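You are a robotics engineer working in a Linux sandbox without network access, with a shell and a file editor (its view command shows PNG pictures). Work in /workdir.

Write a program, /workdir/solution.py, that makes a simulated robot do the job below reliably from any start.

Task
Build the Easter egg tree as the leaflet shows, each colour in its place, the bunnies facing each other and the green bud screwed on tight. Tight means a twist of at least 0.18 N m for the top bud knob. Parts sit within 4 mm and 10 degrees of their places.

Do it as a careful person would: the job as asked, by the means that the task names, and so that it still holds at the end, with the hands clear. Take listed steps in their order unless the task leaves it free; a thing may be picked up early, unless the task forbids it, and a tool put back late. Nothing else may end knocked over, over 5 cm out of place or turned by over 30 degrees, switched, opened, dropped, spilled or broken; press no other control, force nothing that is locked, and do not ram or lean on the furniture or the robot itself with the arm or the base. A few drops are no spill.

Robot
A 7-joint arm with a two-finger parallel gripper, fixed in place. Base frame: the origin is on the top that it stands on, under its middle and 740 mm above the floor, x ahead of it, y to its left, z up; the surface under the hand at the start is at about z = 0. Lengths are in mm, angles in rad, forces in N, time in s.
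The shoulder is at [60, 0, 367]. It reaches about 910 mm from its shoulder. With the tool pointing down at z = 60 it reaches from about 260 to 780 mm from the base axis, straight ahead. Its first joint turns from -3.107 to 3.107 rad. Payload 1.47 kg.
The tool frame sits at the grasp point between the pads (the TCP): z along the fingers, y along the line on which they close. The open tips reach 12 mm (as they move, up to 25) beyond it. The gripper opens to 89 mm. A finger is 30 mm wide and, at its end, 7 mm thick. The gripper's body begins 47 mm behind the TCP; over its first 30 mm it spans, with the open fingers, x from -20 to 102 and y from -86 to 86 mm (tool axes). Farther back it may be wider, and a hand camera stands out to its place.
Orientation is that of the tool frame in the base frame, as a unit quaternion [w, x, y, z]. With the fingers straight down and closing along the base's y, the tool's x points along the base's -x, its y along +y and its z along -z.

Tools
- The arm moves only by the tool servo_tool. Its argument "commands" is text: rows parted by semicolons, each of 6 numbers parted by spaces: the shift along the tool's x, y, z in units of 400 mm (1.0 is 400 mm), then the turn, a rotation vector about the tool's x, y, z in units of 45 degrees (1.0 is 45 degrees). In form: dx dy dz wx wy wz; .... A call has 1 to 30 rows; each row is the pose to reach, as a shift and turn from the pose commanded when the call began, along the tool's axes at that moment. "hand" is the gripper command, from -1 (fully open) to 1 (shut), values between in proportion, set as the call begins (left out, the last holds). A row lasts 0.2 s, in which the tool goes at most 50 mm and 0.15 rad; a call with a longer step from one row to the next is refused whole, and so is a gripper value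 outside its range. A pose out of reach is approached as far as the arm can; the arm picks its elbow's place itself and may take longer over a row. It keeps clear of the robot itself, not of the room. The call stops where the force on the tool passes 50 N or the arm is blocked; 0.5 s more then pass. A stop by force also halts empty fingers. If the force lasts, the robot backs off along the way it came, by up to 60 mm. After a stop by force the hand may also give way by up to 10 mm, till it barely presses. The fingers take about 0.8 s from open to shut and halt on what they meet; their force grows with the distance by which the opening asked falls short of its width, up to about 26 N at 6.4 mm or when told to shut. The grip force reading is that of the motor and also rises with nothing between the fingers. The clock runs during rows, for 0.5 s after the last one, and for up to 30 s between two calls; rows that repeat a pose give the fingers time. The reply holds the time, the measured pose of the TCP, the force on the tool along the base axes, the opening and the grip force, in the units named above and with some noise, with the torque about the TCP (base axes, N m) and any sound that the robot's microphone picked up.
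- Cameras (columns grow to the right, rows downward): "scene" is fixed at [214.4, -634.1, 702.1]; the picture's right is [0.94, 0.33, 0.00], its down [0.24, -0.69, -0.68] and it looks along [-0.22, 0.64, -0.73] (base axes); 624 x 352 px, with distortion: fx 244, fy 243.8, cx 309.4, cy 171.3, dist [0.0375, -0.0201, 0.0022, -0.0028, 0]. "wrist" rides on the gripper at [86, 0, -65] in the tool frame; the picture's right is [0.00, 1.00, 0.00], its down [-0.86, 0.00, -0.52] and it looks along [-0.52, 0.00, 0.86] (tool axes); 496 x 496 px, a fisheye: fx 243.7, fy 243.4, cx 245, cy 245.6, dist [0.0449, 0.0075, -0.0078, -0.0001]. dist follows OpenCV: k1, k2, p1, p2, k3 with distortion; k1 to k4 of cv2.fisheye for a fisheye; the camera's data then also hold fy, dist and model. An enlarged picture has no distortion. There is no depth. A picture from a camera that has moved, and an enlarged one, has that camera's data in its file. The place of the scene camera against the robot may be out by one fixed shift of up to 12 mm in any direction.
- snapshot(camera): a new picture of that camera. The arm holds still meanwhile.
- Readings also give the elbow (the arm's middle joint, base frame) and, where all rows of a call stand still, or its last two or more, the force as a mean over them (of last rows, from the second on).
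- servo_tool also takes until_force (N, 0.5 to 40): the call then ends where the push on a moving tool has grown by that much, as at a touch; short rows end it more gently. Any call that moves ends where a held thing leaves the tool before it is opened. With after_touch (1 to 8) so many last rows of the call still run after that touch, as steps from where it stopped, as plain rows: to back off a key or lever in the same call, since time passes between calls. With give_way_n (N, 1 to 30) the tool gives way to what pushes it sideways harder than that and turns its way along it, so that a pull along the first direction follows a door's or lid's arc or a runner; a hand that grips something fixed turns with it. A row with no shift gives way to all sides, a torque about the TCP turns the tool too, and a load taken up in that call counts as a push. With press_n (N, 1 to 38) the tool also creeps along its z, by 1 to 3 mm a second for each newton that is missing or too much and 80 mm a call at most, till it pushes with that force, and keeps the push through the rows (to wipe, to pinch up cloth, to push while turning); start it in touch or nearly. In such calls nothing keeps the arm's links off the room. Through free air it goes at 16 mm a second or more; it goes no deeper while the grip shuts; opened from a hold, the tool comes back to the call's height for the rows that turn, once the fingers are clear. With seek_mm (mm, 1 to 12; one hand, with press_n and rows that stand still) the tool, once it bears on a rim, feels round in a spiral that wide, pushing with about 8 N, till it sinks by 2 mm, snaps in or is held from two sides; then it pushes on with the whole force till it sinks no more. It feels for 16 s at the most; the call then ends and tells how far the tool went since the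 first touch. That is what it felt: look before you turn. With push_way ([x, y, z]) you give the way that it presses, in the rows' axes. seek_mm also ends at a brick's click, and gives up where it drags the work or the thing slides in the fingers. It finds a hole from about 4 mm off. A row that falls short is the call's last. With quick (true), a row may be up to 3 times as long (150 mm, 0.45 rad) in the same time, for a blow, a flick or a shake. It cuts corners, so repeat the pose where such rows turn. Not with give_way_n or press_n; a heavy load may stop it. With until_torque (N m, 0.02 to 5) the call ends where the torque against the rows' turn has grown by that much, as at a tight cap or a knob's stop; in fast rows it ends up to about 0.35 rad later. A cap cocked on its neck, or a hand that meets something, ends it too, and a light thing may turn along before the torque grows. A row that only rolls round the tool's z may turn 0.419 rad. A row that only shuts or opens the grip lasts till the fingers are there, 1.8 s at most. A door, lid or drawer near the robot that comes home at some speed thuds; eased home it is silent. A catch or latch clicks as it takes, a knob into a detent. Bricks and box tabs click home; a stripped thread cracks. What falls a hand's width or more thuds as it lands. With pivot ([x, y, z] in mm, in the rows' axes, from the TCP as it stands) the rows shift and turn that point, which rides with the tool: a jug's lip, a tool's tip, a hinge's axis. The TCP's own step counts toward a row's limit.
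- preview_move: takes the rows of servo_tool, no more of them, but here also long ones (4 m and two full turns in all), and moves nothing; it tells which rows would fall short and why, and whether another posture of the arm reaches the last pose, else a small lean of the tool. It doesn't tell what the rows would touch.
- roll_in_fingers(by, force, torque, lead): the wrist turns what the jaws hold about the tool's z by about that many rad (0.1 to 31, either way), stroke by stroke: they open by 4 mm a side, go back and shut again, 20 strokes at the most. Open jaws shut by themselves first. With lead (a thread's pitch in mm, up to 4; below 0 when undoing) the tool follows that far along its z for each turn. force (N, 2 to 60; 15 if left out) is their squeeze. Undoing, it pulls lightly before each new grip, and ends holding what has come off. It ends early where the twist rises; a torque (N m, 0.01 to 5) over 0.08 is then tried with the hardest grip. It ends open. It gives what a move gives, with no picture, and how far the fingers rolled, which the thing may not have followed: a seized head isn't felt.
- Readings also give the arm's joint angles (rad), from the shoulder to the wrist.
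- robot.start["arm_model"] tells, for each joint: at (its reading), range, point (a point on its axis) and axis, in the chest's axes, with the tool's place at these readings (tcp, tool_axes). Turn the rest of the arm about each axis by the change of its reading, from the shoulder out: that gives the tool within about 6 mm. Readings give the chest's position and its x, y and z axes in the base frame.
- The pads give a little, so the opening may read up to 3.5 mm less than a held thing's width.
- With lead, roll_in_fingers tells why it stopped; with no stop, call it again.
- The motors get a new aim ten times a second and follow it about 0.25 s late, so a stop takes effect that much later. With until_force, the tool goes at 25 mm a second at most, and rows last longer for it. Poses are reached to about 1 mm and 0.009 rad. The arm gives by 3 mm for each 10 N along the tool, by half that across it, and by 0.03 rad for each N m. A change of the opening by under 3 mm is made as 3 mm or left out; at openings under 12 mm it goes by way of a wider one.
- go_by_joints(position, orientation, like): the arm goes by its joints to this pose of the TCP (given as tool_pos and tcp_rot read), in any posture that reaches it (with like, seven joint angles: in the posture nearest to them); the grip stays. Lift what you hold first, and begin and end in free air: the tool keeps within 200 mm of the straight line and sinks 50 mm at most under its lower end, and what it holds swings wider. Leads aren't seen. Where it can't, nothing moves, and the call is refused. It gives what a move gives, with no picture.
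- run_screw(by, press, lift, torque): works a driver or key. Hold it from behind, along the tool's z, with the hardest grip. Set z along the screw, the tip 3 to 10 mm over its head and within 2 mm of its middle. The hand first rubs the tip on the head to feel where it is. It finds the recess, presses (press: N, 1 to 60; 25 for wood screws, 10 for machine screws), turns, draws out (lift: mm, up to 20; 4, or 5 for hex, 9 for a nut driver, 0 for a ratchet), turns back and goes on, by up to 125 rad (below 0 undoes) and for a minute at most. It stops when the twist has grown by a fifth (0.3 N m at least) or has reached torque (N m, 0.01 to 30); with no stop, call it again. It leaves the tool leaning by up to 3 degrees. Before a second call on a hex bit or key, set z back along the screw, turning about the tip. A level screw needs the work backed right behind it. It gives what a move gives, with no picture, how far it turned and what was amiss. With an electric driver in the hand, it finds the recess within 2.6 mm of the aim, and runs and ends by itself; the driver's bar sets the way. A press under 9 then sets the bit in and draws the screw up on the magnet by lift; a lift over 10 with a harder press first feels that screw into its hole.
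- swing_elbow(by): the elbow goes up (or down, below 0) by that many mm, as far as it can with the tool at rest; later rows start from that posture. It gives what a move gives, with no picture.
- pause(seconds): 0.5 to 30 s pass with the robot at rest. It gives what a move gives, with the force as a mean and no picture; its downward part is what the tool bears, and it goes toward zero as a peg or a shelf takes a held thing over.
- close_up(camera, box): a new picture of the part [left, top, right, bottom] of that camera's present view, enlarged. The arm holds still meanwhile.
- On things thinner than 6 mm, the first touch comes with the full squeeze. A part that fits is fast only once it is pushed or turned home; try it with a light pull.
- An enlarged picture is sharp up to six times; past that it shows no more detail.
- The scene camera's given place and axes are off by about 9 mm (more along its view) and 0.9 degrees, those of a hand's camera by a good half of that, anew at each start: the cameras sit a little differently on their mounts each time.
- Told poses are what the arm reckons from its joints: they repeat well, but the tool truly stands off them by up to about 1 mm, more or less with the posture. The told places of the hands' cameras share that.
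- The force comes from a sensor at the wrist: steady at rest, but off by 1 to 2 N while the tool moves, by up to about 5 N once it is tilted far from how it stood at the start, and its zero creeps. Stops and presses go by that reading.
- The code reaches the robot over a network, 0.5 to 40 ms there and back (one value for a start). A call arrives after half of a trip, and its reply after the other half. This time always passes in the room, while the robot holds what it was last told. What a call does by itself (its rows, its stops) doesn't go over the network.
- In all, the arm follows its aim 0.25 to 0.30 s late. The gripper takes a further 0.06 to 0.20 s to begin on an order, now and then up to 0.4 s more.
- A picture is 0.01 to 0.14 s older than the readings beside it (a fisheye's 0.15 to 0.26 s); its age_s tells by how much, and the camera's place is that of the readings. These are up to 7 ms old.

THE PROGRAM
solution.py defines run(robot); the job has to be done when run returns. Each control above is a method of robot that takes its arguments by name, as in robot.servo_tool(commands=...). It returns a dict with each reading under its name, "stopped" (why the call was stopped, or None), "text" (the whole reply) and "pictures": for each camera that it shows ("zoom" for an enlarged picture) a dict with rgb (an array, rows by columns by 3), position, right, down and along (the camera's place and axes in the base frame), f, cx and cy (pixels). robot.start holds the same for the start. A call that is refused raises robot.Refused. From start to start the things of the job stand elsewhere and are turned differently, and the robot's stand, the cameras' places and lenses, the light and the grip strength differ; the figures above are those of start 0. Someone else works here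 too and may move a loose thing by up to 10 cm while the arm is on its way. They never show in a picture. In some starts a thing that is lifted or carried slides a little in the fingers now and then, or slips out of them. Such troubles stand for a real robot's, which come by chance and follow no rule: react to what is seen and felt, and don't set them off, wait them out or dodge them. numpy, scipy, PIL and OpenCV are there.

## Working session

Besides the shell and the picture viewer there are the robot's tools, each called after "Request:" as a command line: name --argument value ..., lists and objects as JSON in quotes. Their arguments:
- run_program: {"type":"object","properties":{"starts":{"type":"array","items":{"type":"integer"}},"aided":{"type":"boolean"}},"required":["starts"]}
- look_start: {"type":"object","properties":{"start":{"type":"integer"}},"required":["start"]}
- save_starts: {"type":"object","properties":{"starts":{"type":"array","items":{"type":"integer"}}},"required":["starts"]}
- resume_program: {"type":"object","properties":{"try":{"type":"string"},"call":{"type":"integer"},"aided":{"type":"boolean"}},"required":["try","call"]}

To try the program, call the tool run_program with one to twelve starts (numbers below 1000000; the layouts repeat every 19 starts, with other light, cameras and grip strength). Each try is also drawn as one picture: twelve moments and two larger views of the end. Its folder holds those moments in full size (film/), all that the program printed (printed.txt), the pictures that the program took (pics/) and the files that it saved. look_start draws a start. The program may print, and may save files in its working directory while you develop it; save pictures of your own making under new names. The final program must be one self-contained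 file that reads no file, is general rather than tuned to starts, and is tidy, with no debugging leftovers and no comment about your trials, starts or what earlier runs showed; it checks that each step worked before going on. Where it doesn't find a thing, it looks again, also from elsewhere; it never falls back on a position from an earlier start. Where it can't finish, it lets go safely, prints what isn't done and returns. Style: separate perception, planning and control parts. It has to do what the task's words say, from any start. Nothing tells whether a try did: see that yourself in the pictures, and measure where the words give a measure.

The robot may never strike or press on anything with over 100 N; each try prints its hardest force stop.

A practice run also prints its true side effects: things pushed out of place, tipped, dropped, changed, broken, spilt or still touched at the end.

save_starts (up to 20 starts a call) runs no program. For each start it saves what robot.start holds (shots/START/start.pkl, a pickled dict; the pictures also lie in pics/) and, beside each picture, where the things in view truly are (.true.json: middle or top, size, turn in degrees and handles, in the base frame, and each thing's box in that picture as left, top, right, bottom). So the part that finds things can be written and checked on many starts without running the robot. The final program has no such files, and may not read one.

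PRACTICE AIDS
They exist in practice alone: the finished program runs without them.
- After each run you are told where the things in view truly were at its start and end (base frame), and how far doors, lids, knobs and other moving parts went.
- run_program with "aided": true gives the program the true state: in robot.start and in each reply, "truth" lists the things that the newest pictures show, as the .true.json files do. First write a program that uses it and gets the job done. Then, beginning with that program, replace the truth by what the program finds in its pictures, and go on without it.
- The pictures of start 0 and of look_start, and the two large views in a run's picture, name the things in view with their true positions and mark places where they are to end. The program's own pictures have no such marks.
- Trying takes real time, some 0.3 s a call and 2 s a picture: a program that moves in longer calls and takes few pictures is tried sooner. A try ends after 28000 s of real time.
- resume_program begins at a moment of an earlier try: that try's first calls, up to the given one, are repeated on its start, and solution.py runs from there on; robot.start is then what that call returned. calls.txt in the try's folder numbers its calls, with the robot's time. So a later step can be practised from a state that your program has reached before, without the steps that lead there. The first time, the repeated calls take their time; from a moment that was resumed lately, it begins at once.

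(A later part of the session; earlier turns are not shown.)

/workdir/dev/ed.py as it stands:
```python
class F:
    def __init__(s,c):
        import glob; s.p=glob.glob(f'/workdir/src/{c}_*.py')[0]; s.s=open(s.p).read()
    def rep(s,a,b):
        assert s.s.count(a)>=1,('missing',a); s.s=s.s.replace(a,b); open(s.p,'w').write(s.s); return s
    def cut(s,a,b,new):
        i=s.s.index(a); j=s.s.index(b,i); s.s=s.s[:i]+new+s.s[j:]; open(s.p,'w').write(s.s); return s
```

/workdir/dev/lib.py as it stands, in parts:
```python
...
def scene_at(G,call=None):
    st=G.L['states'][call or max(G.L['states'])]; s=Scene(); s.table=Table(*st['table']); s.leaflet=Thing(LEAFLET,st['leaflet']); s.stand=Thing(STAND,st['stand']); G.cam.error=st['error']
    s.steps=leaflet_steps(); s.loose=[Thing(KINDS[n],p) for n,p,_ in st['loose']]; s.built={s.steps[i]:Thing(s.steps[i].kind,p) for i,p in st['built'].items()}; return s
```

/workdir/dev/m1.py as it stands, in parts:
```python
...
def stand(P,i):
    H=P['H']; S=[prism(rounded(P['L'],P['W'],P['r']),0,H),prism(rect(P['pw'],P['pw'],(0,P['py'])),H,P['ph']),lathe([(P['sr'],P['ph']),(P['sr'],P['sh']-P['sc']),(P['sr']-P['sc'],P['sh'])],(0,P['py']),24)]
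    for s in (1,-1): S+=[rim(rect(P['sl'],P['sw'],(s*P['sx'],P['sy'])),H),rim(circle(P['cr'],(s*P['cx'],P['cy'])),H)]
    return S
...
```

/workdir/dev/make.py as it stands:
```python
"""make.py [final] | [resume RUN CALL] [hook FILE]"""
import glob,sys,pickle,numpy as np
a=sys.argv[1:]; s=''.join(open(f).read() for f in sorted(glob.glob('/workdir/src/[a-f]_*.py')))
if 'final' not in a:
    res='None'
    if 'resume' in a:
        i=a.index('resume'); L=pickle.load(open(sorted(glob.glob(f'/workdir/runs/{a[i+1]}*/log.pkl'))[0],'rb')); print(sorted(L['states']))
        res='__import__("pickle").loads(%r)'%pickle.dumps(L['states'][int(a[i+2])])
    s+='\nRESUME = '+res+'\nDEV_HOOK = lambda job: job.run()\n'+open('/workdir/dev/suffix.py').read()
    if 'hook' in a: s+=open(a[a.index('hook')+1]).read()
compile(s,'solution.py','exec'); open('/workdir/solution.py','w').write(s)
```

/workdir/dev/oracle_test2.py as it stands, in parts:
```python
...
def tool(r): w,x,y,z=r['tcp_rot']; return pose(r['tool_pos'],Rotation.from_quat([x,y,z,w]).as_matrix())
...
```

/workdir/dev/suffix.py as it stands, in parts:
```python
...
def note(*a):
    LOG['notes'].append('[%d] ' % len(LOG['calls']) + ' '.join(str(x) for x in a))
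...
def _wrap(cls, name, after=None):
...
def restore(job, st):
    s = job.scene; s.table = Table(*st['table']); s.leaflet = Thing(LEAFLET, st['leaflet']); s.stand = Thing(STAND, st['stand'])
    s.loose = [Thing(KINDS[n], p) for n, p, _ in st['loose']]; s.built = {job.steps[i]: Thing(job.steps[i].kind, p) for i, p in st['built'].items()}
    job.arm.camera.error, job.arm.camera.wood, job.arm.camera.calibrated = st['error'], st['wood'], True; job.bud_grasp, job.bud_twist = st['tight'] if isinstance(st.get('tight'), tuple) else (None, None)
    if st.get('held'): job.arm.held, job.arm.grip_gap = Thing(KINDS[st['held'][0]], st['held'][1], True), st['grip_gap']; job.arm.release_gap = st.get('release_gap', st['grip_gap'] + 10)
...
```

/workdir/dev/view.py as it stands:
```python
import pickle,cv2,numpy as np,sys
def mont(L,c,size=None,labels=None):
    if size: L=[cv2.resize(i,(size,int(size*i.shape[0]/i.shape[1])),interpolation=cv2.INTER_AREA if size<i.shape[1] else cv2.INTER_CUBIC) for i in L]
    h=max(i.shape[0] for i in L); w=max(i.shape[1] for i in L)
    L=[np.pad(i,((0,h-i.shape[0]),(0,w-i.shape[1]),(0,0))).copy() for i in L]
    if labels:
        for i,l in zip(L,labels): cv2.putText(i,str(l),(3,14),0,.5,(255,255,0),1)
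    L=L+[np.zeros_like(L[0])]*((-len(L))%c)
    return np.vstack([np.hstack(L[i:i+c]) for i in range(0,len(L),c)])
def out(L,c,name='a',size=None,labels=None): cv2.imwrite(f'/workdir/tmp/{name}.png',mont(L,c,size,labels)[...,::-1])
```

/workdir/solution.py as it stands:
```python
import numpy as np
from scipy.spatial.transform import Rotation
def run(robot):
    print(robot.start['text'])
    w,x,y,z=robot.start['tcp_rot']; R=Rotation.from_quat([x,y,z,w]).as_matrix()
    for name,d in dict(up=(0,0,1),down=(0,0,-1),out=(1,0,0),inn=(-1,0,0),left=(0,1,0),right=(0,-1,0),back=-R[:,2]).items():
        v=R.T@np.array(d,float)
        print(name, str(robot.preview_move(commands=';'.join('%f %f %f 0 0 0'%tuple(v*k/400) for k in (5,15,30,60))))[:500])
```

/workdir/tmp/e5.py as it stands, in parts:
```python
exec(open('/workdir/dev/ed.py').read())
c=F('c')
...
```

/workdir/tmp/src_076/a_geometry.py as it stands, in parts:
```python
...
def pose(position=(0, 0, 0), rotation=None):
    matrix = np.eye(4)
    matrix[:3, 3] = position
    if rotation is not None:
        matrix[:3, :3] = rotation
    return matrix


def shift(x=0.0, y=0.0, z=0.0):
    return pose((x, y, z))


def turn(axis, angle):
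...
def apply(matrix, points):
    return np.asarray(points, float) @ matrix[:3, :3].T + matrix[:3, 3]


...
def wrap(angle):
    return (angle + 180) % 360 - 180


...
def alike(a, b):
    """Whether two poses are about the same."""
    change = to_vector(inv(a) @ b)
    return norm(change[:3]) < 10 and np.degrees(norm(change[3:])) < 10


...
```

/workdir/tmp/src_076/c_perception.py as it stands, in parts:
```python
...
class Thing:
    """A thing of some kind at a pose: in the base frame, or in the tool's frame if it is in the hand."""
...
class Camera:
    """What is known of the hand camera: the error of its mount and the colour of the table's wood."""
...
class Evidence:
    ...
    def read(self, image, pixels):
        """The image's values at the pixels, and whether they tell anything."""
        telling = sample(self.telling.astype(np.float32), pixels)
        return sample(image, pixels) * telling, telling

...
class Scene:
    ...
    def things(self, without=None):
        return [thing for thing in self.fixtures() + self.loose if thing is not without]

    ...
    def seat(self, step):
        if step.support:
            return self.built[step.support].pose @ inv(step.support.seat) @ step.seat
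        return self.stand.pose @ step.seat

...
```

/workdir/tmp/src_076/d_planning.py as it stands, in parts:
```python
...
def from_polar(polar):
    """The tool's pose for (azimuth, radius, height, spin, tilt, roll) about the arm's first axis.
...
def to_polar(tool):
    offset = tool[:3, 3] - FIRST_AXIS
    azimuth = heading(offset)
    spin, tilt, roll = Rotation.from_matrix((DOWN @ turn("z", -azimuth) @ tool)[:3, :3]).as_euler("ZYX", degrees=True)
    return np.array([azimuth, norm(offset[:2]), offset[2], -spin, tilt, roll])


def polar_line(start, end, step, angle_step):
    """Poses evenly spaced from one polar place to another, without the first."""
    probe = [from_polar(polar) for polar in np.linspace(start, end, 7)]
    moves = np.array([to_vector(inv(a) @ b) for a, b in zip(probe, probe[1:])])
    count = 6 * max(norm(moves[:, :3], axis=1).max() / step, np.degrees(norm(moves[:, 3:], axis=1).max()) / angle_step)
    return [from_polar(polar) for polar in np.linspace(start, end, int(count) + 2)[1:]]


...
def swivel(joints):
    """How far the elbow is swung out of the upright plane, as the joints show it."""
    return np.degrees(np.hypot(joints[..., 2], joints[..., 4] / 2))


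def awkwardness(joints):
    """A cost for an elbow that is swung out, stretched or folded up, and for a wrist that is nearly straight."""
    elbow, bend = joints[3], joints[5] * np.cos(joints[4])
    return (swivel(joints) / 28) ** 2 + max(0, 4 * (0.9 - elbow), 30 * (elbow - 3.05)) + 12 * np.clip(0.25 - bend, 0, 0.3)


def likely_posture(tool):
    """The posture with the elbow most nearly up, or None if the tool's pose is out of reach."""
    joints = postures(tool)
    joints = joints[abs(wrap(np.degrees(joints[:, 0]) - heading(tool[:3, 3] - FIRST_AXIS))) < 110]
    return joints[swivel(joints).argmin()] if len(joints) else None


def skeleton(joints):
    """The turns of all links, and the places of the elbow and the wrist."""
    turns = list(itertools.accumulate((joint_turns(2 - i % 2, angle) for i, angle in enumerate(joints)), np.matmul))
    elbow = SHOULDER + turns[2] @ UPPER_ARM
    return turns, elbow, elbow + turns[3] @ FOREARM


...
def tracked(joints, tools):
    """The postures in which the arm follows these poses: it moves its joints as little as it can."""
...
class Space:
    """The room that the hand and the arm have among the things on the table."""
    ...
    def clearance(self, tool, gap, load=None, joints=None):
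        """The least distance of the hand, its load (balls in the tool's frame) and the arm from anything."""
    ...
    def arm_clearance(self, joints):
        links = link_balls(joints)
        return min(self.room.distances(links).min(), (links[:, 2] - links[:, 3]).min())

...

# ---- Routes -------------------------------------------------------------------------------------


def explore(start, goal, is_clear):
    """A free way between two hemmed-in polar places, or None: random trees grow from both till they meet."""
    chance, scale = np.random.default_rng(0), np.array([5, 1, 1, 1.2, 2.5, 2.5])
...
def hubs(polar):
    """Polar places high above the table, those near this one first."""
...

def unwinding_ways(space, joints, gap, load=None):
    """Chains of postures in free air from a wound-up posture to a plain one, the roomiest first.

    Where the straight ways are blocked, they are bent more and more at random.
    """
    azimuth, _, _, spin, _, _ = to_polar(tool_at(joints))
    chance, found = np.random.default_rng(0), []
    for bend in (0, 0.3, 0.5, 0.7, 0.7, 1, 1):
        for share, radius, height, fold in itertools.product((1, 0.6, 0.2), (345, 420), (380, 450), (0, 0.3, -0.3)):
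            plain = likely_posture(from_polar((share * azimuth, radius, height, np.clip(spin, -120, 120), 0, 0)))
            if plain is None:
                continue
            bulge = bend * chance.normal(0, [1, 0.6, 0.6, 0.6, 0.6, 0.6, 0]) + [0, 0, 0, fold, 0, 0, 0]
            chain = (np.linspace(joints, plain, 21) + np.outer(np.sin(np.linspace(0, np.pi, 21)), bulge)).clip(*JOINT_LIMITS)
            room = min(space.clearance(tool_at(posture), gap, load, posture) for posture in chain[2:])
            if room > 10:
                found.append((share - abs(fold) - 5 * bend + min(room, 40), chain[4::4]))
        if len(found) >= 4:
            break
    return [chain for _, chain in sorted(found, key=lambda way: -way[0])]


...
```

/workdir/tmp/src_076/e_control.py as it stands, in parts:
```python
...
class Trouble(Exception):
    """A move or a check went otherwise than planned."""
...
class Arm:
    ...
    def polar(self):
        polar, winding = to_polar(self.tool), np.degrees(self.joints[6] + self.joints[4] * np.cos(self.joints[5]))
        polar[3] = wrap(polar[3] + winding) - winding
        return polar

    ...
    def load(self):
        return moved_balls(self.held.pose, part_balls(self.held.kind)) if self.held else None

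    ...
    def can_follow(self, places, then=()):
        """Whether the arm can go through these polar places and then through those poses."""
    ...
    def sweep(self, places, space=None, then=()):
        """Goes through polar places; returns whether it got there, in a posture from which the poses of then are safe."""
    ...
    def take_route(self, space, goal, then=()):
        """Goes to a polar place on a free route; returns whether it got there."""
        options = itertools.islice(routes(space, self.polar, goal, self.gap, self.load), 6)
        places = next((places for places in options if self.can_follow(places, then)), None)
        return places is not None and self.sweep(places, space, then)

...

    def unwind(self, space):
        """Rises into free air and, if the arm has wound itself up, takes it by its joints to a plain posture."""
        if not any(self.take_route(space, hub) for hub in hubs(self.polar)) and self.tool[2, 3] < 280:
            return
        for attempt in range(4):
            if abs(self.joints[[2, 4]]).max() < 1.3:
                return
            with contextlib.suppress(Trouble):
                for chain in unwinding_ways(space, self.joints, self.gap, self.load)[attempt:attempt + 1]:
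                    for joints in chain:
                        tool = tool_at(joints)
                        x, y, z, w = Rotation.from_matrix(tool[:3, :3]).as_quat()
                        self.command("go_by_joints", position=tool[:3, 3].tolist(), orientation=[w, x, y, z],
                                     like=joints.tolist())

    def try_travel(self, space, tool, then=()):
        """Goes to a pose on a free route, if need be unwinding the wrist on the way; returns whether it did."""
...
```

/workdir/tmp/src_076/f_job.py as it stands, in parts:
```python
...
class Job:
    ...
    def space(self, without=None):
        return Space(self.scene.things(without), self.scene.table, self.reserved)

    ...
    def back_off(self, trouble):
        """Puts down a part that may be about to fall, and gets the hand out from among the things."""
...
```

```bash
cd /workdir; python3 - <<'E'
exec(open('/workdir/dev/ed.py').read())
F('d').rep('''def unwinding_ways(''','''def sidesteps(space, tool, joints, gap, load=None):
    """Free ways up from a cramped posture that begin with a step back or aside: pairs of polar places, short steps first."""
    floor, start = min(space.clearance(tool, gap, load, joints) - 1, 8), to_polar(tool)
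    level = [apply(turn("z", start[0] + angle), (1, 0, 0)) for angle in (0, 45, -45, 90, -90, 135, -135, 180)]
    for distance, way in itertools.product((30, 60, 100, 150), [-tool[:3, 2], *level]):
        aside = to_polar(pose(way * distance) @ tool)
        above = np.r_[aside[:2], max(aside[2], FREE_AIR + 30), aside[3:]]
        tools = polar_line(start, aside, 8, 4) + polar_line(aside, above, 12, 4)
        if all(space.clearance(aim, gap, load, posture) >= floor for aim, posture in zip(tools, tracked(joints, tools))):
            yield [aside, above]


def unwinding_ways(''').rep('''# ---- Routes -------------------------------------------------------------------------------------

''','''# ---- Routes -------------------------------------------------------------------------------------

FREE_AIR = 280.0  # from this height on, the hand is above all that stands on the table

''')
F('e').cut('''    def unwind(self, space):''','''            with contextlib.suppress(Trouble):
                for chain in''','''    def edge_out(self, space):
        """Where the arm's own body bars the way up, steps back or aside first."""
        for places in sidesteps(space, self.tool, self.joints, self.gap, self.load):
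            places = np.array(places)
            places[:, 3] = self.polar[3] + wrap(places[:, 3] - self.polar[3])
            if self.can_follow(places):
                self.sweep(places, space)
                return

    def unwind(self, space):
        """Rises into free air and, if the arm has wound or folded itself up, takes it by its joints to a plain posture."""
        barred = not any(self.take_route(space, hub) for hub in hubs(self.polar))
        if barred and self.tool[2, 3] < FREE_AIR:
            self.edge_out(space)
        for attempt in range(4 if self.tool[2, 3] >= FREE_AIR else 0):
            if abs(self.joints[[2, 4]]).max() < 1.3 and (attempt or not barred):
                return
''')
E
grep -n "def edge_out" -A28 src/e_control.py; grep -n "^def wrap" -A3 src/a_geometry.py; for d in runs/0[67]*; do n=${d##*start}; [ $((n%19)) = 12 ] && [ -f $d/log.pkl ] && echo $d; done; grep -n "def move_stand" -A12 src/c_perception.py; grep -n "def find_stand" -A25 src/c_perception.py
```

```text
180:    def edge_out(self, space):
181-        """Where the arm's own body bars the way up, steps back or aside first."""
182-        for places in sidesteps(space, self.tool, self.joints, self.gap, self.load):
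183-            places = np.array(places)
184-            places[:, 3] = self.polar[3] + wrap(places[:, 3] - self.polar[3])
185-            if self.can_follow(places):
186-                self.sweep(places, space)
187-                return
188-
189-    def unwind(self, space):
190-        """Rises into free air and, if the arm has wound or folded itself up, takes it by its joints to a plain posture."""
191-        barred = not any(self.take_route(space, hub) for hub in hubs(self.polar))
192-        if barred and self.tool[2, 3] < FREE_AIR:
193-            self.edge_out(space)
194-        for attempt in range(4 if self.tool[2, 3] >= FREE_AIR else 0):
195-            if abs(self.joints[[2, 4]]).max() < 1.3 and (attempt or not barred):
196-                return
197-            with contextlib.suppress(Trouble):
198-                for chain in unwinding_ways(space, self.joints, self.gap, self.load)[attempt:attempt + 1]:
199-                    for joints in chain:
200-                        tool = tool_at(joints)
201-                        x, y, z, w = Rotation.from_matrix(tool[:3, :3]).as_quat()
202-                        self.command("go_by_joints", position=tool[:3, 3].tolist(), orientation=[w, x, y, z],
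203-                                     like=joints.tolist())
204-
205-    def try_travel(self, space, tool, then=()):
206-        """Goes to a pose on a free route, if need be unwinding the wrist on the way; returns whether it did."""
207-        if abs(self.joints[4]) < 2.3 and self.take_route(space, to_polar(tool), then):
208-            return True
62:def wrap(angle):
63-    return (angle + 180) % 360 - 180
64-
65-
runs/063_start126
runs/066_start145
594:    def move_stand(self, frame):
595-        """Gives the stand a new pose and takes the built parts along."""
596-        for thing in self.built.values():
597-            thing.pose = frame @ inv(self.stand.pose) @ thing.pose
598-        self.stand = Thing(STAND, frame)
599-
600-    def find_table(self, views):
601-        """Finds the table in views of the whole workplace; returns whether it is known."""
602-        self.table = find_table([Evidence(view, [self.base]) for view in views if view.wide]) or self.table
603-        return bool(self.table)
604-
605-    def find_stand(self, views):
606-        """Finds the stand in views of the whole workplace, and at first the camera's mount with it; returns whether it did."""
605:    def find_stand(self, views):
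606-        """Finds the stand in views of the whole workplace, and at first the camera's mount with it; returns whether it did."""
607-        camera = views[0].camera
608-        if camera.calibrated and self.track_stand(views, 4) > 0.65:
609-            return True
610-        found = find_large([Evidence(view, [self.base], self.table) for view in views if view.wide], STAND)
611-        options, first_error = [(0, None, camera.error)], camera.error
612-        for frame, angle in itertools.product(found[:1], (0, 180)):
613-            guess, camera.error = Guess(Thing(STAND, frame @ turn("z", angle)), [8, 8, 1, 0.1, 0.1, 3]), first_error
614-            fit([guess], views, [self.base], (12, 8, 5, 3, 2), None if camera.calibrated else MOUNT_SPREAD)
615-            options.append((guess.support(), guess.thing.pose, camera.error))
616-        support, frame, camera.error = max(options, key=lambda option: option[0])
617-        if support > 0.45:
618-            self.move_stand(frame)
619-        return support > 0.45
620-
621-    def find_leaflet(self, views):
622-        """Finds the leaflet; once it is known, it counts as moved only if that fits clearly better. Returns whether it is."""
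623-        wide, options = [view for view in views if view.wide], []
624-        places = [(frame, 0.05) for frame in find_large([Evidence(view, [self.base], self.table) for view in wide], LEAFLET)]
625-        for frame, handicap in places + ([(self.leaflet.pose, 0)] if self.leaflet else []):
626-            guess = Guess(Thing(LEAFLET, frame), [15, 15, 0.5, 0.1, 0.1, 4])
627-            fit([guess], wide, [self.base, self.stand], (20, 10, 5, 3))
628-            options.append((guess.support() - handicap, guess.thing))
629-        _, self.leaflet = max(options, key=lambda option: option[0], default=(0, None))
630-        return bool(self.leaflet)
```

```bash
cd /workdir; python3 - <<'E'
exec(open('/workdir/dev/ed.py').read())
F('d').cut('def sidesteps(','        above = np.r_[aside','''def sidesteps(space, start, joints, gap, load=None):
    """Free ways up from a cramped posture that begin with a step back or aside: pairs of polar places, short steps first."""
    tool = from_polar(start)
    floor = min(space.clearance(tool, gap, load, joints) - 1, 8)
    level = [apply(turn("z", start[0] + angle), (1, 0, 0)) for angle in (0, 45, -45, 90, -90, 135, -135, 180)]
    for distance, way in itertools.product((30, 60, 100, 150), [-tool[:3, 2], *level]):
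        aside = to_polar(pose(way * distance) @ tool)
        aside[3] = start[3] + wrap(aside[3] - start[3])
''')
F('e').cut('    def edge_out(','            with contextlib.suppress(Trouble):\n                for chain in','''    def edge_out(self, space):
        """Where the arm's own body bars the way up, steps back or aside first; returns whether it got into free air."""
        places = next(filter(self.can_follow, sidesteps(space, self.polar, self.joints, self.gap, self.load)), None)
        return places is not None and self.sweep(places, space)

    def unwind(self, space):
        """Rises into free air and, if the arm has wound or folded itself up, takes it by its joints to a plain posture."""
        folded = not any(self.take_route(space, hub) for hub in hubs(self.polar))
        if folded and self.tool[2, 3] < FREE_AIR and not self.edge_out(space):
            return
        for attempt in range(4):
            if not folded and abs(self.joints[[2, 4]]).max() < 1.3:
                return
''').rep('''                                     like=joints.tolist())
''','''                                     like=joints.tolist())
                    folded = False
''')
E
cat > dev/h_fold.py <<'E'

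_wrap(Arm, 'edge_out', lambda a, r, s: note('EDGE OUT', r, np.round(a.polar), np.round(a.joints, 2).tolist(), '!'))
_wrap(Arm, 'unwind', lambda a, r, s: note('unwound', np.round(a.polar), np.round(a.joints, 2).tolist(), ''))
def DEV_HOOK(job):
    restore(job, RESUME); Job.look_round = _look; s = job.scene
    s.built = {}; s.stand = Thing(STAND, shift(291, 42, s.stand.pose[2, 3]) @ turn('z', 99))
    for step in job.steps[:5]: s.built[step] = Thing(step.kind, s.seat(step))
    note([k.kind.name for k in s.built], s.stand.pose[:3, 3], [t.kind.name for t in s.loose])
    s.loose = [t for t in s.loose if t.kind not in [k.kind for k in s.built]]
    job.arm.camera.error = np.eye(4); job.arm.camera.calibrated = False
    job.setbacks = 1; job.back_off(Trouble()); job.run()
E
python3 - <<'E'
import pickle
L=pickle.load(open('/workdir/runs/066_start145/log.pkl','rb')); print(sorted(L['states'])[:4])
E
grep "plan\|MOVE" runs/066_start145/notes.txt | head -12
```

```text
[98, 115, 154, 194]
[98] MOVE STAND [ 31.1 -31.1] -0.0 !
[119] plan tulip  c5.5 hold (0, 0, 23.7) [-18 385  38  18 -12] [ -7 257  52   2 -12] 
[158] plan tulip  c5.5 hold (0, 0, 23.7) [-26 458  38  11 -12] [ 13 268  52  12 -12] 
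[198] plan white bunny  c6.6 hold (3, 0, 36) [-41 279  48 111  12] [-16 258  63 -79  12] 
[238] plan brown bunny  c4.3 hold (3, 0, 36) [-59 382  49 126   0] [ 21 282  63  64   0] 
[280] plan none of 2
[284] plan short sleeve  c0.2 hold (0, 0, 15) [ 49 513  29  41 -12] [ -5 373  30 -10 -12] 
[311] plan short sleeve  c12.5 hold (0, 0, 15) [ -7 371  27  97  63] [  8 200  49 -73  63] !
[355] plan long branch  c4.0 hold (40, 0, 7.5) [ 91 333  29  36 -25] [ 16 214  77  68 -25] 
[399] plan pink egg  c4.3 hold (0, 0, 16.5) [-76 274  30   1 -12] [-13 203  87 -67 -12] 
[437] plan pink egg  c1.9 hold (0, 0, 16.5) [ 11 339  30 -56 -12] [ 22 223  88  64 -11] 
[471] plan blue egg  c1.1 hold (0, 0, 16.5) [-89 377  31  -1 -12] [-26 213  87 -69 -12] 
```

```bash
cd /workdir; python3 dev/make.py resume 066_start145 98 hook dev/h_fold.py
```

```text
[98, 115, 154, 194, 234, 274, 307, 350, 395, 433, 467, 508, 548, 594, 667, 711, 750, 788, 823, 859, 886, 959, 999, 1040, 1075]
```

Request:
resume_program --try "077_start183" --call 346

```text
start 183: the program ran to its end; ended at 686 s after 5389 calls; force stops 0; side effects: none; picture: runs/079_start183/film.png
truly, at the start (base frame, mm): tree stand middle [249.0, 41.0, 97.0], turned 87.0 degrees; short trunk sleeve middle [397.0, 385.0, 11.0], turned -147.0 degrees; long branch middle [79.0, 302.0, 12.0], turned -54.0 degrees; painted egg middle [392.0, 67.0, 21.0], turned 47.0 degrees; painted egg middle [125.0, -263.0, 21.0], turned -115.0 degrees; painted egg middle [353.0, -201.0, 21.0], turned 123.0 degrees; painted egg middle [65.0, -374.0, 21.0], turned 129.0 degrees; long trunk sleeve middle [409.0, 179.0, 25.0], turned -39.0 degrees; medium branch middle [198.0, 486.0, 12.0], turned -88.0 degrees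; painted egg middle [274.0, -397.0, 21.0], turned -32.0 degrees; painted egg middle [186.0, -351.0, 21.0], turned 25.0 degrees; long trunk sleeve middle [304.0, 374.0, 25.0], turned -85.0 degrees; short branch middle [291.0, 300.0, 12.0], turned 19.0 degrees; painted egg middle [387.0, -444.0, 21.0], turned 68.0 degrees; painted egg middle [382.0, -379.0, 21.0], turned 156.0 degrees; wooden bunny middle [275.0, -175.0, 38.0], turned -110.0 degrees
truly, at the end (base frame, mm): tree stand middle [291.0, 42.0, 97.0], turned 99.0 degrees; short trunk sleeve middle [272.0, 38.0, 34.0], turned -3.0 degrees; long branch middle [79.0, 302.0, 12.0], turned -54.0 degrees; painted egg middle [392.0, 67.0, 21.0], turned 47.0 degrees; painted egg middle [125.0, -263.0, 21.0], turned -115.0 degrees; painted egg middle [353.0, -201.0, 21.0], turned 123.0 degrees; painted egg middle [65.0, -374.0, 21.0], turned 129.0 degrees; long trunk sleeve middle [409.0, 179.0, 25.0], turned -39.0 degrees; medium branch middle [198.0, 486.0, 12.0], turned -88.0 degrees; painted egg middle [274.0, -397.0, 21.0], turned -32.0 degrees; painted egg middle [186.0, -351.0, 21.0], turned 25.0 degrees; long trunk sleeve middle [304.0, 374.0, 25.0], turned -85.0 degrees; short branch middle [291.0, 300.0, 12.0], turned 19.0 degrees; painted egg middle [387.0, -444.0, 21.0], turned 68.0 degrees; painted egg middle [382.0, -379.0, 21.0], turned 156.0 degrees; wooden bunny middle [340.0, -42.0, 53.0], turned 99.0 degrees
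Setback: there is no place to look from.
Setback: there is no place to look from.
Setback: there is no place to look from.
Setback: there is no place to look from.
Setback: there is no place to look from.
Setback: there is no place to look from.
Setback: there is no place to look from.
Not done: long branch, pink egg, pink egg, blue egg, blue egg, long sleeve, medium branch, yellow egg, yellow egg, long sleeve, short branch, bud, purple egg, purple egg, tightening the bud
5389 calls 1 pics 1106s (robot 903s)
```

```bash
cd /workdir; head -12 runs/079*/notes.txt | cut -c1-220; cat > tmp/fold.py <<'E'
exec(open('/workdir/dev/lib.py').read())
L=load('079_start183')
class G_: pass
G=G_(); G.L=L; G.cam=Camera(); s=scene_at(G); sp=Space(s.things(None),s.table)
j=np.array([-2.995, 1.59, 1.026, 2.974, -1.018, 1.211, -1.468]); tool=pose((267.4,29.4,167.3),Rotation.from_quat([0.701,0.485,0.432,-0.294]).as_matrix())
print(to_polar(tool), likely_posture(tool), sp.clearance(tool,36), sp.arm_clearance(j))
for h in (49,100,167,250):
    p=to_polar(tool); p[2]=h; q=likely_posture(from_polar(p)); print(h,q,None if q is None else (swivel(q),awkwardness(q),skeleton(q)[1]))
W=list(sidesteps(sp,to_polar(tool),j,36)); print(len(W)); 
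for w in W: print(w[0].round(),w[1].round())
pv=[c for c in L['calls'] if c[0]=='preview_move']
for c in pv[30:75]: print(c[1]['commands'].count(';')+1, c[2]['text'][:150])
E
python3 tmp/fold.py
```

```text
[1] ['tulip', 'tulip', 'white bunny', 'brown bunny', 'short sleeve'] [291.   42.   -0.3] ['long branch', 'medium branch', 'short branch', 'white bunny', 'brown bunny', 'long sleeve', 'long sleeve', 'short sleeve', 'tulip
[68] EDGE OUT False [  8. 210. 167.  62.  63.  -1.] [-3.0, 1.59, 1.03, 2.97, -1.02, 1.21, -1.47] !
[68] unwound [  8. 210. 167.  62.  63.  -1.] [-3.0, 1.59, 1.03, 2.97, -1.02, 1.21, -1.47] 
[138] EDGE OUT False [  8. 210. 167.  62.  63.  -1.] [-3.0, 1.59, 1.03, 2.97, -1.02, 1.21, -1.47] !
[138] unwound [  8. 210. 167.  62.  63.  -1.] [-3.0, 1.59, 1.03, 2.97, -1.02, 1.21, -1.47] 
[208] EDGE OUT False [  8. 210. 167.  62.  63.  -1.] [-3.0, 1.59, 1.03, 2.97, -1.02, 1.21, -1.47] !
[208] unwound [  8. 210. 167.  62.  63.  -1.] [-3.0, 1.59, 1.03, 2.97, -1.02, 1.21, -1.47] 
[278] EDGE OUT False [  8. 210. 167.  62.  63.  -1.] [-3.0, 1.59, 1.03, 2.97, -1.02, 1.21, -1.47] !
[278] unwound [  8. 210. 167.  62.  63.  -1.] [-3.0, 1.59, 1.03, 2.97, -1.02, 1.21, -1.47] 
[348] EDGE OUT False [  8. 210. 167.  62.  63.  -1.] [-3.0, 1.59, 1.03, 2.97, -1.02, 1.21, -1.47] !
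[348] unwound [  8. 210. 167.  62.  63.  -1.] [-3.0, 1.59, 1.03, 2.97, -1.02, 1.21, -1.47] 
[418] EDGE OUT False [  8. 210. 167.  62.  63.  -1.] [-3.0, 1.59, 1.03, 2.97, -1.02, 1.21, -1.47] !
[  8.07 209.47 167.3   61.82  63.01  -0.87] [ 0.04 -0.1  -0.9   2.98  0.97  1.15 -2.9 ] 9.558511539186096 39.14953281203475
49 [-1.18  0.64  0.33  2.76  1.13  0.82  3.  ] (np.float64(37.5787001963217), np.float64(1.8012228424043728), array([ 157.53, -191.9 ,  572.59]))
100 [-0.09  0.43 -0.62  2.84  1.31  1.32  3.  ] (np.float64(51.78284213670722), np.float64(3.420233086422373), array([218.11, -45.56, 615.05]))
167 [ 0.07 -0.1  -0.93  2.98  0.97  1.15 -2.9 ] (np.float64(60.08906365359166), np.float64(4.60547904434361), array([ 66.24, -41.74, 661.66]))
250 [-0.88 -0.52 -0.04  3.01  0.86  1.47 -2.6 ] (np.float64(24.62638424942412), np.float64(0.773544389286077), array([ -4.68,  74.62, 647.81]))
4
[  1. 198. 181.  69.  63.  -1.] [  1. 198. 310.  69.  63.  -1.]
[ -6. 189. 195.  76.  63.  -1.] [ -6. 189. 310.  76.  63.  -1.]
[-19. 156. 167.  89.  63.  -1.] [-19. 156. 310.  89.  63.  -1.]
[-38. 148. 167. 108.  63.  -1.] [-38. 148. 310. 108.  63.  -1.]
5 would fall short: row 1, 2 (row 1: the arm would meet the robot's body; short by 73.0 mm and 0.0 rad; another posture of the arm reaches the last pose
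6 would fall short: row 1, 2 (row 1: the arm would meet the robot's body; short by 73.0 mm and 0.0 rad; another posture of the arm reaches the last pose
4 would fall short: row 1, 2, 3, 4 (row 1: the arm would meet the robot's body; short by 133.0 mm and 0.0 rad; another posture of the arm reaches the la
4 would fall short: row 1, 2, 3, 4 (row 1: the arm would meet the robot's body; short by 73.0 mm and 0.0 rad; another posture of the arm reaches the las
4 would fall short: row 1, 2, 3, 4 (row 1: the arm would meet the robot's body; short by 40.0 mm and 0.0 rad; another posture of the arm reaches the las
4 would fall short: row 1, 2 (row 1: the arm would meet the robot's body; short by 73.0 mm and 0.0 rad; another posture of the arm reaches the last pose
5 would fall short: row 1, 2 (row 1: the arm would meet the robot's body; short by 73.0 mm and 0.0 rad; another posture of the arm reaches the last pose
6 would fall short: row 1, 2 (row 1: the arm would meet the robot's body; short by 73.0 mm and 0.0 rad; another posture of the arm reaches the last pose
4 would fall short: row 1, 2, 3, 4 (row 1: the arm would meet the robot's body; short by 133.0 mm and 0.0 rad; another posture of the arm reaches the la
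4 would fall short: row 1, 2, 3, 4 (row 1: the arm would meet the robot's body; short by 73.0 mm and 0.0 rad; another posture of the arm reaches the las
4 would fall short: row 1, 2, 3, 4 (row 1: the arm would meet the robot's body; short by 40.0 mm and 0.0 rad; another posture of the arm reaches the las
4 would fall short: row 1, 2 (row 1: the arm would meet the robot's body; short by 73.0 mm and 0.0 rad; another posture of the arm reaches the last pose
5 would fall short: row 1, 2 (row 1: the arm would meet the robot's body; short by 73.0 mm and 0.0 rad; another posture of the arm reaches the last pose
6 would fall short: row 1, 2 (row 1: the arm would meet the robot's body; short by 73.0 mm and 0.0 rad; another posture of the arm reaches the last pose
4 would fall short: row 1, 2, 3, 4 (row 1: the arm would meet the robot's body; short by 133.0 mm and 0.0 rad; another posture of the arm reaches the la
4 would fall short: row 1, 2, 3, 4 (row 1: the arm would meet the robot's body; short by 73.0 mm and 0.0 rad; another posture of the arm reaches the las
4 would fall short: row 1, 2, 3, 4 (row 1: the arm would meet the robot's body; short by 40.0 mm and 0.0 rad; another posture of the arm reaches the las
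4 would fall short: row 1, 2 (row 1: the arm would meet the robot's body; short by 73.0 mm and 0.0 rad; another posture of the arm reaches the last pose
5 would fall short: row 1, 2 (row 1: the arm would meet the robot's body; short by 73.0 mm and 0.0 rad; another posture of the arm reaches the last pose
6 would fall short: row 1, 2 (row 1: the arm would meet the robot's body; short by 73.0 mm and 0.0 rad; another posture of the arm reaches the last pose
4 would fall short: row 1, 2, 3, 4 (row 1: the arm would meet the robot's body; short by 133.0 mm and 0.0 rad; another posture of the arm reaches the la
4 would fall short: row 1, 2, 3, 4 (row 1: the arm would meet the robot's body; short by 73.0 mm and 0.0 rad; another posture of the arm reaches the las
4 would fall short: row 1, 2, 3, 4 (row 1: the arm would meet the robot's body; short by 40.0 mm and 0.0 rad; another posture of the arm reaches the las
4 would fall short: row 1, 2 (row 1: the arm would meet the robot's body; short by 73.0 mm and 0.0 rad; another posture of the arm reaches the last pose
5 would fall short: row 1, 2 (row 1: the arm would meet the robot's body; short by 73.0 mm and 0.0 rad; another posture of the arm reaches the last pose
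6 would fall short: row 1, 2 (row 1: the arm would meet the robot's body; short by 73.0 mm and 0.0 rad; another posture of the arm reaches the last pose
4 would fall short: row 1, 2, 3, 4 (row 1: the arm would meet the robot's body; short by 133.0 mm and 0.0 rad; another posture of the arm reaches the la
4 would fall short: row 1, 2, 3, 4 (row 1: the arm would meet the robot's body; short by 73.0 mm and 0.0 rad; another posture of the arm reaches the las
4 would fall short: row 1, 2, 3, 4 (row 1: the arm would meet the robot's body; short by 40.0 mm and 0.0 rad; another posture of the arm reaches the las
4 would fall short: row 1, 2 (row 1: the arm would meet the robot's body; short by 73.0 mm and 0.0 rad; another posture of the arm reaches the last pose
5 would fall short: row 1, 2 (row 1: the arm would meet the robot's body; short by 73.0 mm and 0.0 rad; another posture of the arm reaches the last pose
6 would fall short: row 1, 2 (row 1: the arm would meet the robot's body; short by 73.0 mm and 0.0 rad; another posture of the arm reaches the last pose
4 would fall short: row 1, 2, 3, 4 (row 1: the arm would meet the robot's body; short by 133.0 mm and 0.0 rad; another posture of the arm reaches the la
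2 would fall short: row 2 (row 2: the arm would meet the robot's body; short by 119.0 mm and 0.0 rad; another posture of the arm reaches the last pose)
2 would fall short: row 2 (row 2: joint 1 at its end (1 is at the shoulder); short by 66.0 mm and 0.0 rad; another posture of the arm reaches the last p
2 would fall short: row 2 (row 2: joint 1 at its end (1 is at the shoulder); short by 117.0 mm and 0.0 rad; another posture of the arm reaches the last 
3 would fall short: row 3 (row 3: the arm would meet the robot's body; short by 19.0 mm and 0.0 rad; another posture of the arm reaches the last pose)
6 would fall short: row 1, 2, 3, 4, 5, 6 (row 1: the arm would meet the robot's body; short by 73.0 mm and 0.0 rad; another posture of the arm reaches t
6 would fall short: row 1, 2, 3, 4, 5, 6 (row 1: the arm would meet the robot's body; short by 40.0 mm and 0.0 rad; another posture of the arm reaches t
6 would fall short: row 1, 2 (row 1: the arm would meet the robot's body; short by 73.0 mm and 0.0 rad; another posture of the arm reaches the last pose
6 would fall short: row 1, 2 (row 1: the arm would meet the robot's body; short by 73.0 mm and 0.0 rad; another posture of the arm reaches the last pose
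9 would fall short: row 1, 2 (row 1: the arm would meet the robot's body; short by 73.0 mm and 0.0 rad; another posture of the arm reaches the last pose
6 would fall short: row 1, 2, 3, 4, 5, 6 (row 1: the arm would meet the robot's body; short by 133.0 mm and 0.0 rad; another posture of the arm reaches 
4 would fall short: row 1 (row 1: the arm would meet the robot's body; short by 71.0 mm and 0.332 rad; another posture of the arm reaches the last pose)
5 would fall short: row 1, 2, 3, 4, 5 (row 1: the arm would meet the robot's body; short by 73.0 mm and 0.0 rad; another posture of the arm reaches the 
```

```bash
cd /workdir; python3 - <<'E'
exec(open('/workdir/dev/ed.py').read())
F('d').cut('def sidesteps(','def unwinding_ways(','''def short_steps(polar):
    """The polar places one step from this one: up, back along the tool, level, or with the tool turned."""
    tool = from_polar(polar)
    level = [apply(turn("z", polar[0] + angle), (1, 0, 0)) for angle in (0, 90, -90, 180)]
    places = [to_polar(pose(way * 35) @ tool) for way in (UP, -tool[:3, 2], *level)]
    for place in places:
        place[3] = polar[3] + wrap(place[3] - polar[3])
    return places + [polar + [0, 0, 0, spin, tilt, 0] for spin, tilt in ((25, 0), (-25, 0), (0, -15))]


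def way_up(space, start, joints, gap, load, can_follow):
    """Short steps from a cramped posture into free air, or None; the search goes on from what is highest and farthest out."""
    floor = min(space.clearance(from_polar(start), gap, load, joints) - 1, 8)
    chains, seen = [(0, [], start, joints)], [from_polar(start)]
    while chains and len(seen) < 200:
        chains.sort(key=lambda chain: -chain[0])
        _, places, last, joints = chains.pop()
        if last[2] > FREE_AIR + 20:
            return places
        for place in short_steps(last):
            tools = polar_line(last, place, 8, 4)
            if any(alike(tools[-1], other) for other in seen):
                continue
            along = list(tracked(joints, tools))
            if all(space.clearance(tool, gap, load, posture) >= floor for tool, posture in zip(tools, along)):
                seen.append(tools[-1])
                if can_follow(places + [place]):
                    cost = 8 * len(places) - place[2] - min(place[1], 400) / 2
                    chains.append((cost, places + [place], place, along[-1]))
    return None


''')
F('e').cut('    def edge_out(','    def unwind(','''    def edge_out(self, space):
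        """Where the arm's own body bars all routes, works upward step by step; returns whether it got into free air."""
        for _ in range(3):
            places = way_up(space, self.polar, self.joints, self.gap, self.load, self.can_follow)
            if places is None or self.sweep(places, space):
                break
        return self.tool[2, 3] > FREE_AIR

''')
E
cat > dev/h_fold2.py <<'E'

_wrap(Arm, 'edge_out', lambda a, r, s: note('EDGE OUT', r, np.round(a.polar), np.round(a.joints, 2).tolist(), '!'))
_wrap(Arm, 'sweep', lambda a, r, p, *s: note('sweep', r, [np.round(q).astype(int).tolist() for q in p], np.round(a.polar), np.round(a.joints, 2).tolist(), '!'))
_wrap(Arm, 'unwind', lambda a, r, s: note('unwound', np.round(a.polar), np.round(a.joints, 2).tolist(), ''))
def DEV_HOOK(job):
    restore(job, RESUME); Job.look_round = _look; s = job.scene
    s.built = {}; s.stand = Thing(STAND, shift(291, 42, s.stand.pose[2, 3]) @ turn('z', 99))
    for step in job.steps[:5]: s.built[step] = Thing(step.kind, s.seat(step))
    s.loose = [t for t in s.loose if t.kind not in [k.kind for k in s.built]]
    job.setbacks = 1; job.back_off(Trouble()); job.arm.unwind(job.space())
    note('TRAVEL', job.arm.try_travel(job.space(), from_polar((60, 350, 400, 90, 31, 0))))
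E
python3 dev/make.py resume 066_start145 98 hook dev/h_fold2.py
```

```text
[98, 115, 154, 194, 234, 274, 307, 350, 395, 433, 467, 508, 548, 594, 667, 711, 750, 788, 823, 859, 886, 959, 999, 1040, 1075]
```

Request:
resume_program --try "077_start183" --call 346

```text
start 183: the program ran to its end; ended at 456 s after 102 calls; force stops 0; side effects: none; picture: runs/080_start183/film.png
truly, at the start (base frame, mm): tree stand middle [249.0, 41.0, 97.0], turned 87.0 degrees; short trunk sleeve middle [397.0, 385.0, 11.0], turned -147.0 degrees; long branch middle [79.0, 302.0, 12.0], turned -54.0 degrees; painted egg middle [392.0, 67.0, 21.0], turned 47.0 degrees; painted egg middle [125.0, -263.0, 21.0], turned -115.0 degrees; painted egg middle [353.0, -201.0, 21.0], turned 123.0 degrees; painted egg middle [65.0, -374.0, 21.0], turned 129.0 degrees; long trunk sleeve middle [409.0, 179.0, 25.0], turned -39.0 degrees; medium branch middle [198.0, 486.0, 12.0], turned -88.0 degrees; painted egg middle [274.0, -397.0, 21.0], turned -32.0 degrees; painted egg middle [186.0, -351.0, 21.0], turned 25.0 degrees; long trunk sleeve middle [304.0, 374.0, 25.0], turned -85.0 degrees; short branch middle [291.0, 300.0, 12.0], turned 19.0 degrees; painted egg middle [387.0, -444.0, 21.0], turned 68.0 degrees; painted egg middle [382.0, -379.0, 21.0], turned 156.0 degrees; wooden bunny middle [275.0, -175.0, 38.0], turned -110.0 degrees
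truly, at the end (base frame, mm): tree stand middle [291.0, 42.0, 97.0], turned 99.0 degrees; short trunk sleeve middle [272.0, 38.0, 34.0], turned -3.0 degrees; long branch middle [79.0, 302.0, 12.0], turned -54.0 degrees; painted egg middle [392.0, 67.0, 21.0], turned 47.0 degrees; painted egg middle [125.0, -263.0, 21.0], turned -115.0 degrees; painted egg middle [353.0, -201.0, 21.0], turned 123.0 degrees; painted egg middle [65.0, -374.0, 21.0], turned 129.0 degrees; long trunk sleeve middle [409.0, 179.0, 25.0], turned -39.0 degrees; medium branch middle [198.0, 486.0, 12.0], turned -88.0 degrees; painted egg middle [274.0, -397.0, 21.0], turned -32.0 degrees; painted egg middle [186.0, -351.0, 21.0], turned 25.0 degrees; long trunk sleeve middle [304.0, 374.0, 25.0], turned -85.0 degrees; short branch middle [291.0, 300.0, 12.0], turned 19.0 degrees; painted egg middle [387.0, -444.0, 21.0], turned 68.0 degrees; painted egg middle [382.0, -379.0, 21.0], turned 156.0 degrees; wooden bunny middle [340.0, -42.0, 53.0], turned 99.0 degrees
102 calls 1 pics 20s (robot 17s)
```

```bash
cd /workdir; cut -c1-520 $(ls -d runs/08* | tail -1)/notes.txt | head -40
```

```text
[95] swing_elbow None [244.7 -28.5 304. ]  
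[95] sweep True [[0, 196, 183, 70, 63, -1], [-9, 187, 199, 79, 63, -1], [-9, 187, 234, 79, 63, -1], [-9, 187, 269, 79, 63, -1], [-9, 187, 304, 79, 63, -1]] [ -9. 187. 304.  79.  63.  -1.] [-3.06, 1.57, 1.76, 2.88, -0.3, 1.43, -1.45] !
[95] EDGE OUT True [ -9. 187. 304.  79.  63.  -1.] [-3.06, 1.57, 1.76, 2.88, -0.3, 1.43, -1.45] !
[96] go_by_joints None [259.1 -49.8 224.7]  
[97] go_by_joints None [261.3 -96.9 149.7]  
[98] go_by_joints None [ 300.5 -153.6  166.2]  
[99] go_by_joints None [ 370.5 -140.8  262.5]  
[100] go_by_joints None [401.  -52.8 380. ]  
[100] unwound [ -9. 345. 380.  79.   0.  -0.] [-0.23, -0.46, 0.06, 2.33, 0.03, 1.27, -1.4] 
[102] sweep True [[60, 350, 400, 90, 31, 0]] [ 60. 349. 401.  90.  31.   0.] [0.41, -0.36, 0.25, 2.22, 0.58, 1.53, -2.09] !
[102] TRAVEL True
```

```bash
cd /workdir; python3 dev/make.py resume 066_start145 98 hook dev/h_fold.py; for r in 077_start184 077_start182 077_start180; do grep roll_in runs/$r/calls.txt | awk '{printf "%s:%d ", $1,$2}'; echo; done; grep -n "def twist" -A22 src/e_control.py
```

```text
[98, 115, 154, 194, 234, 274, 307, 350, 395, 433, 467, 508, 548, 594, 667, 711, 750, 788, 823, 859, 886, 959, 999, 1040, 1075]
1127:1546 1134:1623 1141:1699 1148:1719 1168:1767 1188:1804 1276:1920 1282:1950 1302:1987 1320:2022 
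972:1319 980:1396 988:1429 993:1457 1013:1489 
846:1201 854:1288 861:1312 
240:    def twist(self):
241-        """Grips hard, turns on a little about the tool's axis and opens again; returns the torque that held against it."""
242-
243-        def torques(move, count):
244-            for _ in range(count):
245-                self.servo(move)
246-                yield self.torque @ self.tool[:3, 2]
247-
248-        gap, at_rest = self.gap, np.mean(list(torques([UPRIGHT] * 2, 3)))
249-        self.set_gap(0)
250-        strongest = sorted(torques([turn("z", 1.5)], 8))[:3]
251-        self.set_gap(gap)
252-        return at_rest - np.mean(strongest)
253-
254-    @contextlib.contextmanager
255-    def way_back(self):
256-        """If what follows goes wrong, the hand comes straight back to where it is now."""
257-        tool, gap = self.tool, self.gap
258-        try:
259-            yield
260-        except Trouble:
261-            if not self.held:
262-                self.set_gap(max(gap, self.gap))
```

Request:
resume_program --try "077_start183" --call 346

```text
start 183: the program ran to its end; ended at 1720 s after 934 calls; force stops 0; side effects: none; picture: runs/081_start183/film.png
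truly, at the start (base frame, mm): tree stand middle [249.0, 41.0, 97.0], turned 87.0 degrees; short trunk sleeve middle [397.0, 385.0, 11.0], turned -147.0 degrees; long branch middle [79.0, 302.0, 12.0], turned -54.0 degrees; painted egg middle [392.0, 67.0, 21.0], turned 47.0 degrees; painted egg middle [125.0, -263.0, 21.0], turned -115.0 degrees; painted egg middle [353.0, -201.0, 21.0], turned 123.0 degrees; painted egg middle [65.0, -374.0, 21.0], turned 129.0 degrees; long trunk sleeve middle [409.0, 179.0, 25.0], turned -39.0 degrees; medium branch middle [198.0, 486.0, 12.0], turned -88.0 degrees; painted egg middle [274.0, -397.0, 21.0], turned -32.0 degrees; painted egg middle [186.0, -351.0, 21.0], turned 25.0 degrees; long trunk sleeve middle [304.0, 374.0, 25.0], turned -85.0 degrees; short branch middle [291.0, 300.0, 12.0], turned 19.0 degrees; painted egg middle [387.0, -444.0, 21.0], turned 68.0 degrees; painted egg middle [382.0, -379.0, 21.0], turned 156.0 degrees; wooden bunny middle [275.0, -175.0, 38.0], turned -110.0 degrees
truly, at the end (base frame, mm): tree stand middle [290.0, 42.0, 97.0], turned 99.0 degrees; long branch middle [271.0, 39.0, 56.0], turned 98.0 degrees; painted egg middle [263.0, 99.0, 78.0], turned 101.0 degrees; painted egg middle [280.0, -20.0, 78.0], turned -122.0 degrees; painted egg middle [255.0, 146.0, 78.0], turned -96.0 degrees; painted egg middle [287.0, -68.0, 78.0], turned 166.0 degrees; long trunk sleeve middle [271.0, 39.0, 144.0], turned -91.0 degrees; medium branch middle [271.0, 39.0, 118.0], turned -172.0 degrees; painted egg middle [341.0, 49.0, 139.0], turned 22.0 degrees; painted egg middle [202.0, 30.0, 139.0], turned 91.0 degrees; long trunk sleeve middle [271.0, 40.0, 82.0], turned -120.0 degrees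; short branch middle [271.0, 39.0, 180.0], turned 98.0 degrees; painted egg middle [278.0, -16.0, 201.0], turned 46.0 degrees; painted egg middle [263.0, 94.0, 201.0], turned -46.0 degrees; wooden bunny middle [338.0, -42.0, 53.0], turned 99.0 degrees; potted wooden tulip middle [318.0, 90.0, 46.0], turned -176.0 degrees
Setback: the yellow egg is not where it was.
The tree is built and the bud is tight.
934 calls 250 pics 938s (robot 794s)
```

```bash
cd /workdir; python3 dev/make.py final; cp solution.py tmp/final_082.py; cp -r src tmp/src_082; diff tmp/final_076.py solution.py; awk 'length($0)>128' solution.py | wc -l; python3 - <<'E'
import ast,re
s=open('/workdir/solution.py').read(); t=ast.parse(s)
for n in ast.walk(t):
    if isinstance(n,(ast.FunctionDef,ast.ClassDef)) and not n.name.startswith('__') and len(re.findall(r'\b'+n.name+r'\b',s))<2: print('unused',n.name)
E
```

```text
1458a1459,1460
> FREE_AIR = 280.0  # from this height on, the hand is above all that stands on the table
> 
1530a1533,1564
> def short_steps(polar):
>     """The polar places one step from this one: up, back along the tool, level, or with the tool turned."""
>     tool = from_polar(polar)
>     level = [apply(turn("z", polar[0] + angle), (1, 0, 0)) for angle in (0, 90, -90, 180)]
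>     places = [to_polar(pose(way * 35) @ tool) for way in (UP, -tool[:3, 2], *level)]
>     for place in places:
>         place[3] = polar[3] + wrap(place[3] - polar[3])
>     return places + [polar + [0, 0, 0, spin, tilt, 0] for spin, tilt in ((25, 0), (-25, 0), (0, -15))]
> 
> 
> def way_up(space, start, joints, gap, load, can_follow):
>     """Short steps from a cramped posture into free air, or None; the search goes on from what is highest and farthest out."""
>     floor = min(space.clearance(from_polar(start), gap, load, joints) - 1, 8)
>     chains, seen = [(0, [], start, joints)], [from_polar(start)]
>     while chains and len(seen) < 200:
>         chains.sort(key=lambda chain: -chain[0])
>         _, places, last, joints = chains.pop()
>         if last[2] > FREE_AIR + 20:
>             return places
>         for place in short_steps(last):
>             tools = polar_line(last, place, 8, 4)
>             if any(alike(tools[-1], other) for other in seen):
>                 continue
>             along = list(tracked(joints, tools))
>             if all(space.clearance(tool, gap, load, posture) >= floor for tool, posture in zip(tools, along)):
>                 seen.append(tools[-1])
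>                 if can_follow(places + [place]):
>                     cost = 8 * len(places) - place[2] - min(place[1], 400) / 2
>                     chains.append((cost, places + [place], place, along[-1]))
>     return None
> 
> 
2080a2115,2122
>     def edge_out(self, space):
>         """Where the arm's own body bars all routes, works upward step by step; returns whether it got into free air."""
>         for _ in range(3):
>             places = way_up(space, self.polar, self.joints, self.gap, self.load, self.can_follow)
>             if places is None or self.sweep(places, space):
>                 break
>         return self.tool[2, 3] > FREE_AIR
> 
2082,2083c2124,2126
<         """Rises into free air and, if the arm has wound itself up, takes it by its joints to a plain posture."""
<         if not any(self.take_route(space, hub) for hub in hubs(self.polar)) and self.tool[2, 3] < 280:
---
>         """Rises into free air and, if the arm has wound or folded itself up, takes it by its joints to a plain posture."""
>         folded = not any(self.take_route(space, hub) for hub in hubs(self.polar))
>         if folded and self.tool[2, 3] < FREE_AIR and not self.edge_out(space):
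2086c2129
<             if abs(self.joints[[2, 4]]).max() < 1.3:
---
>             if not folded and abs(self.joints[[2, 4]]).max() < 1.3:
2094a2138
>                     folded = False
0
```

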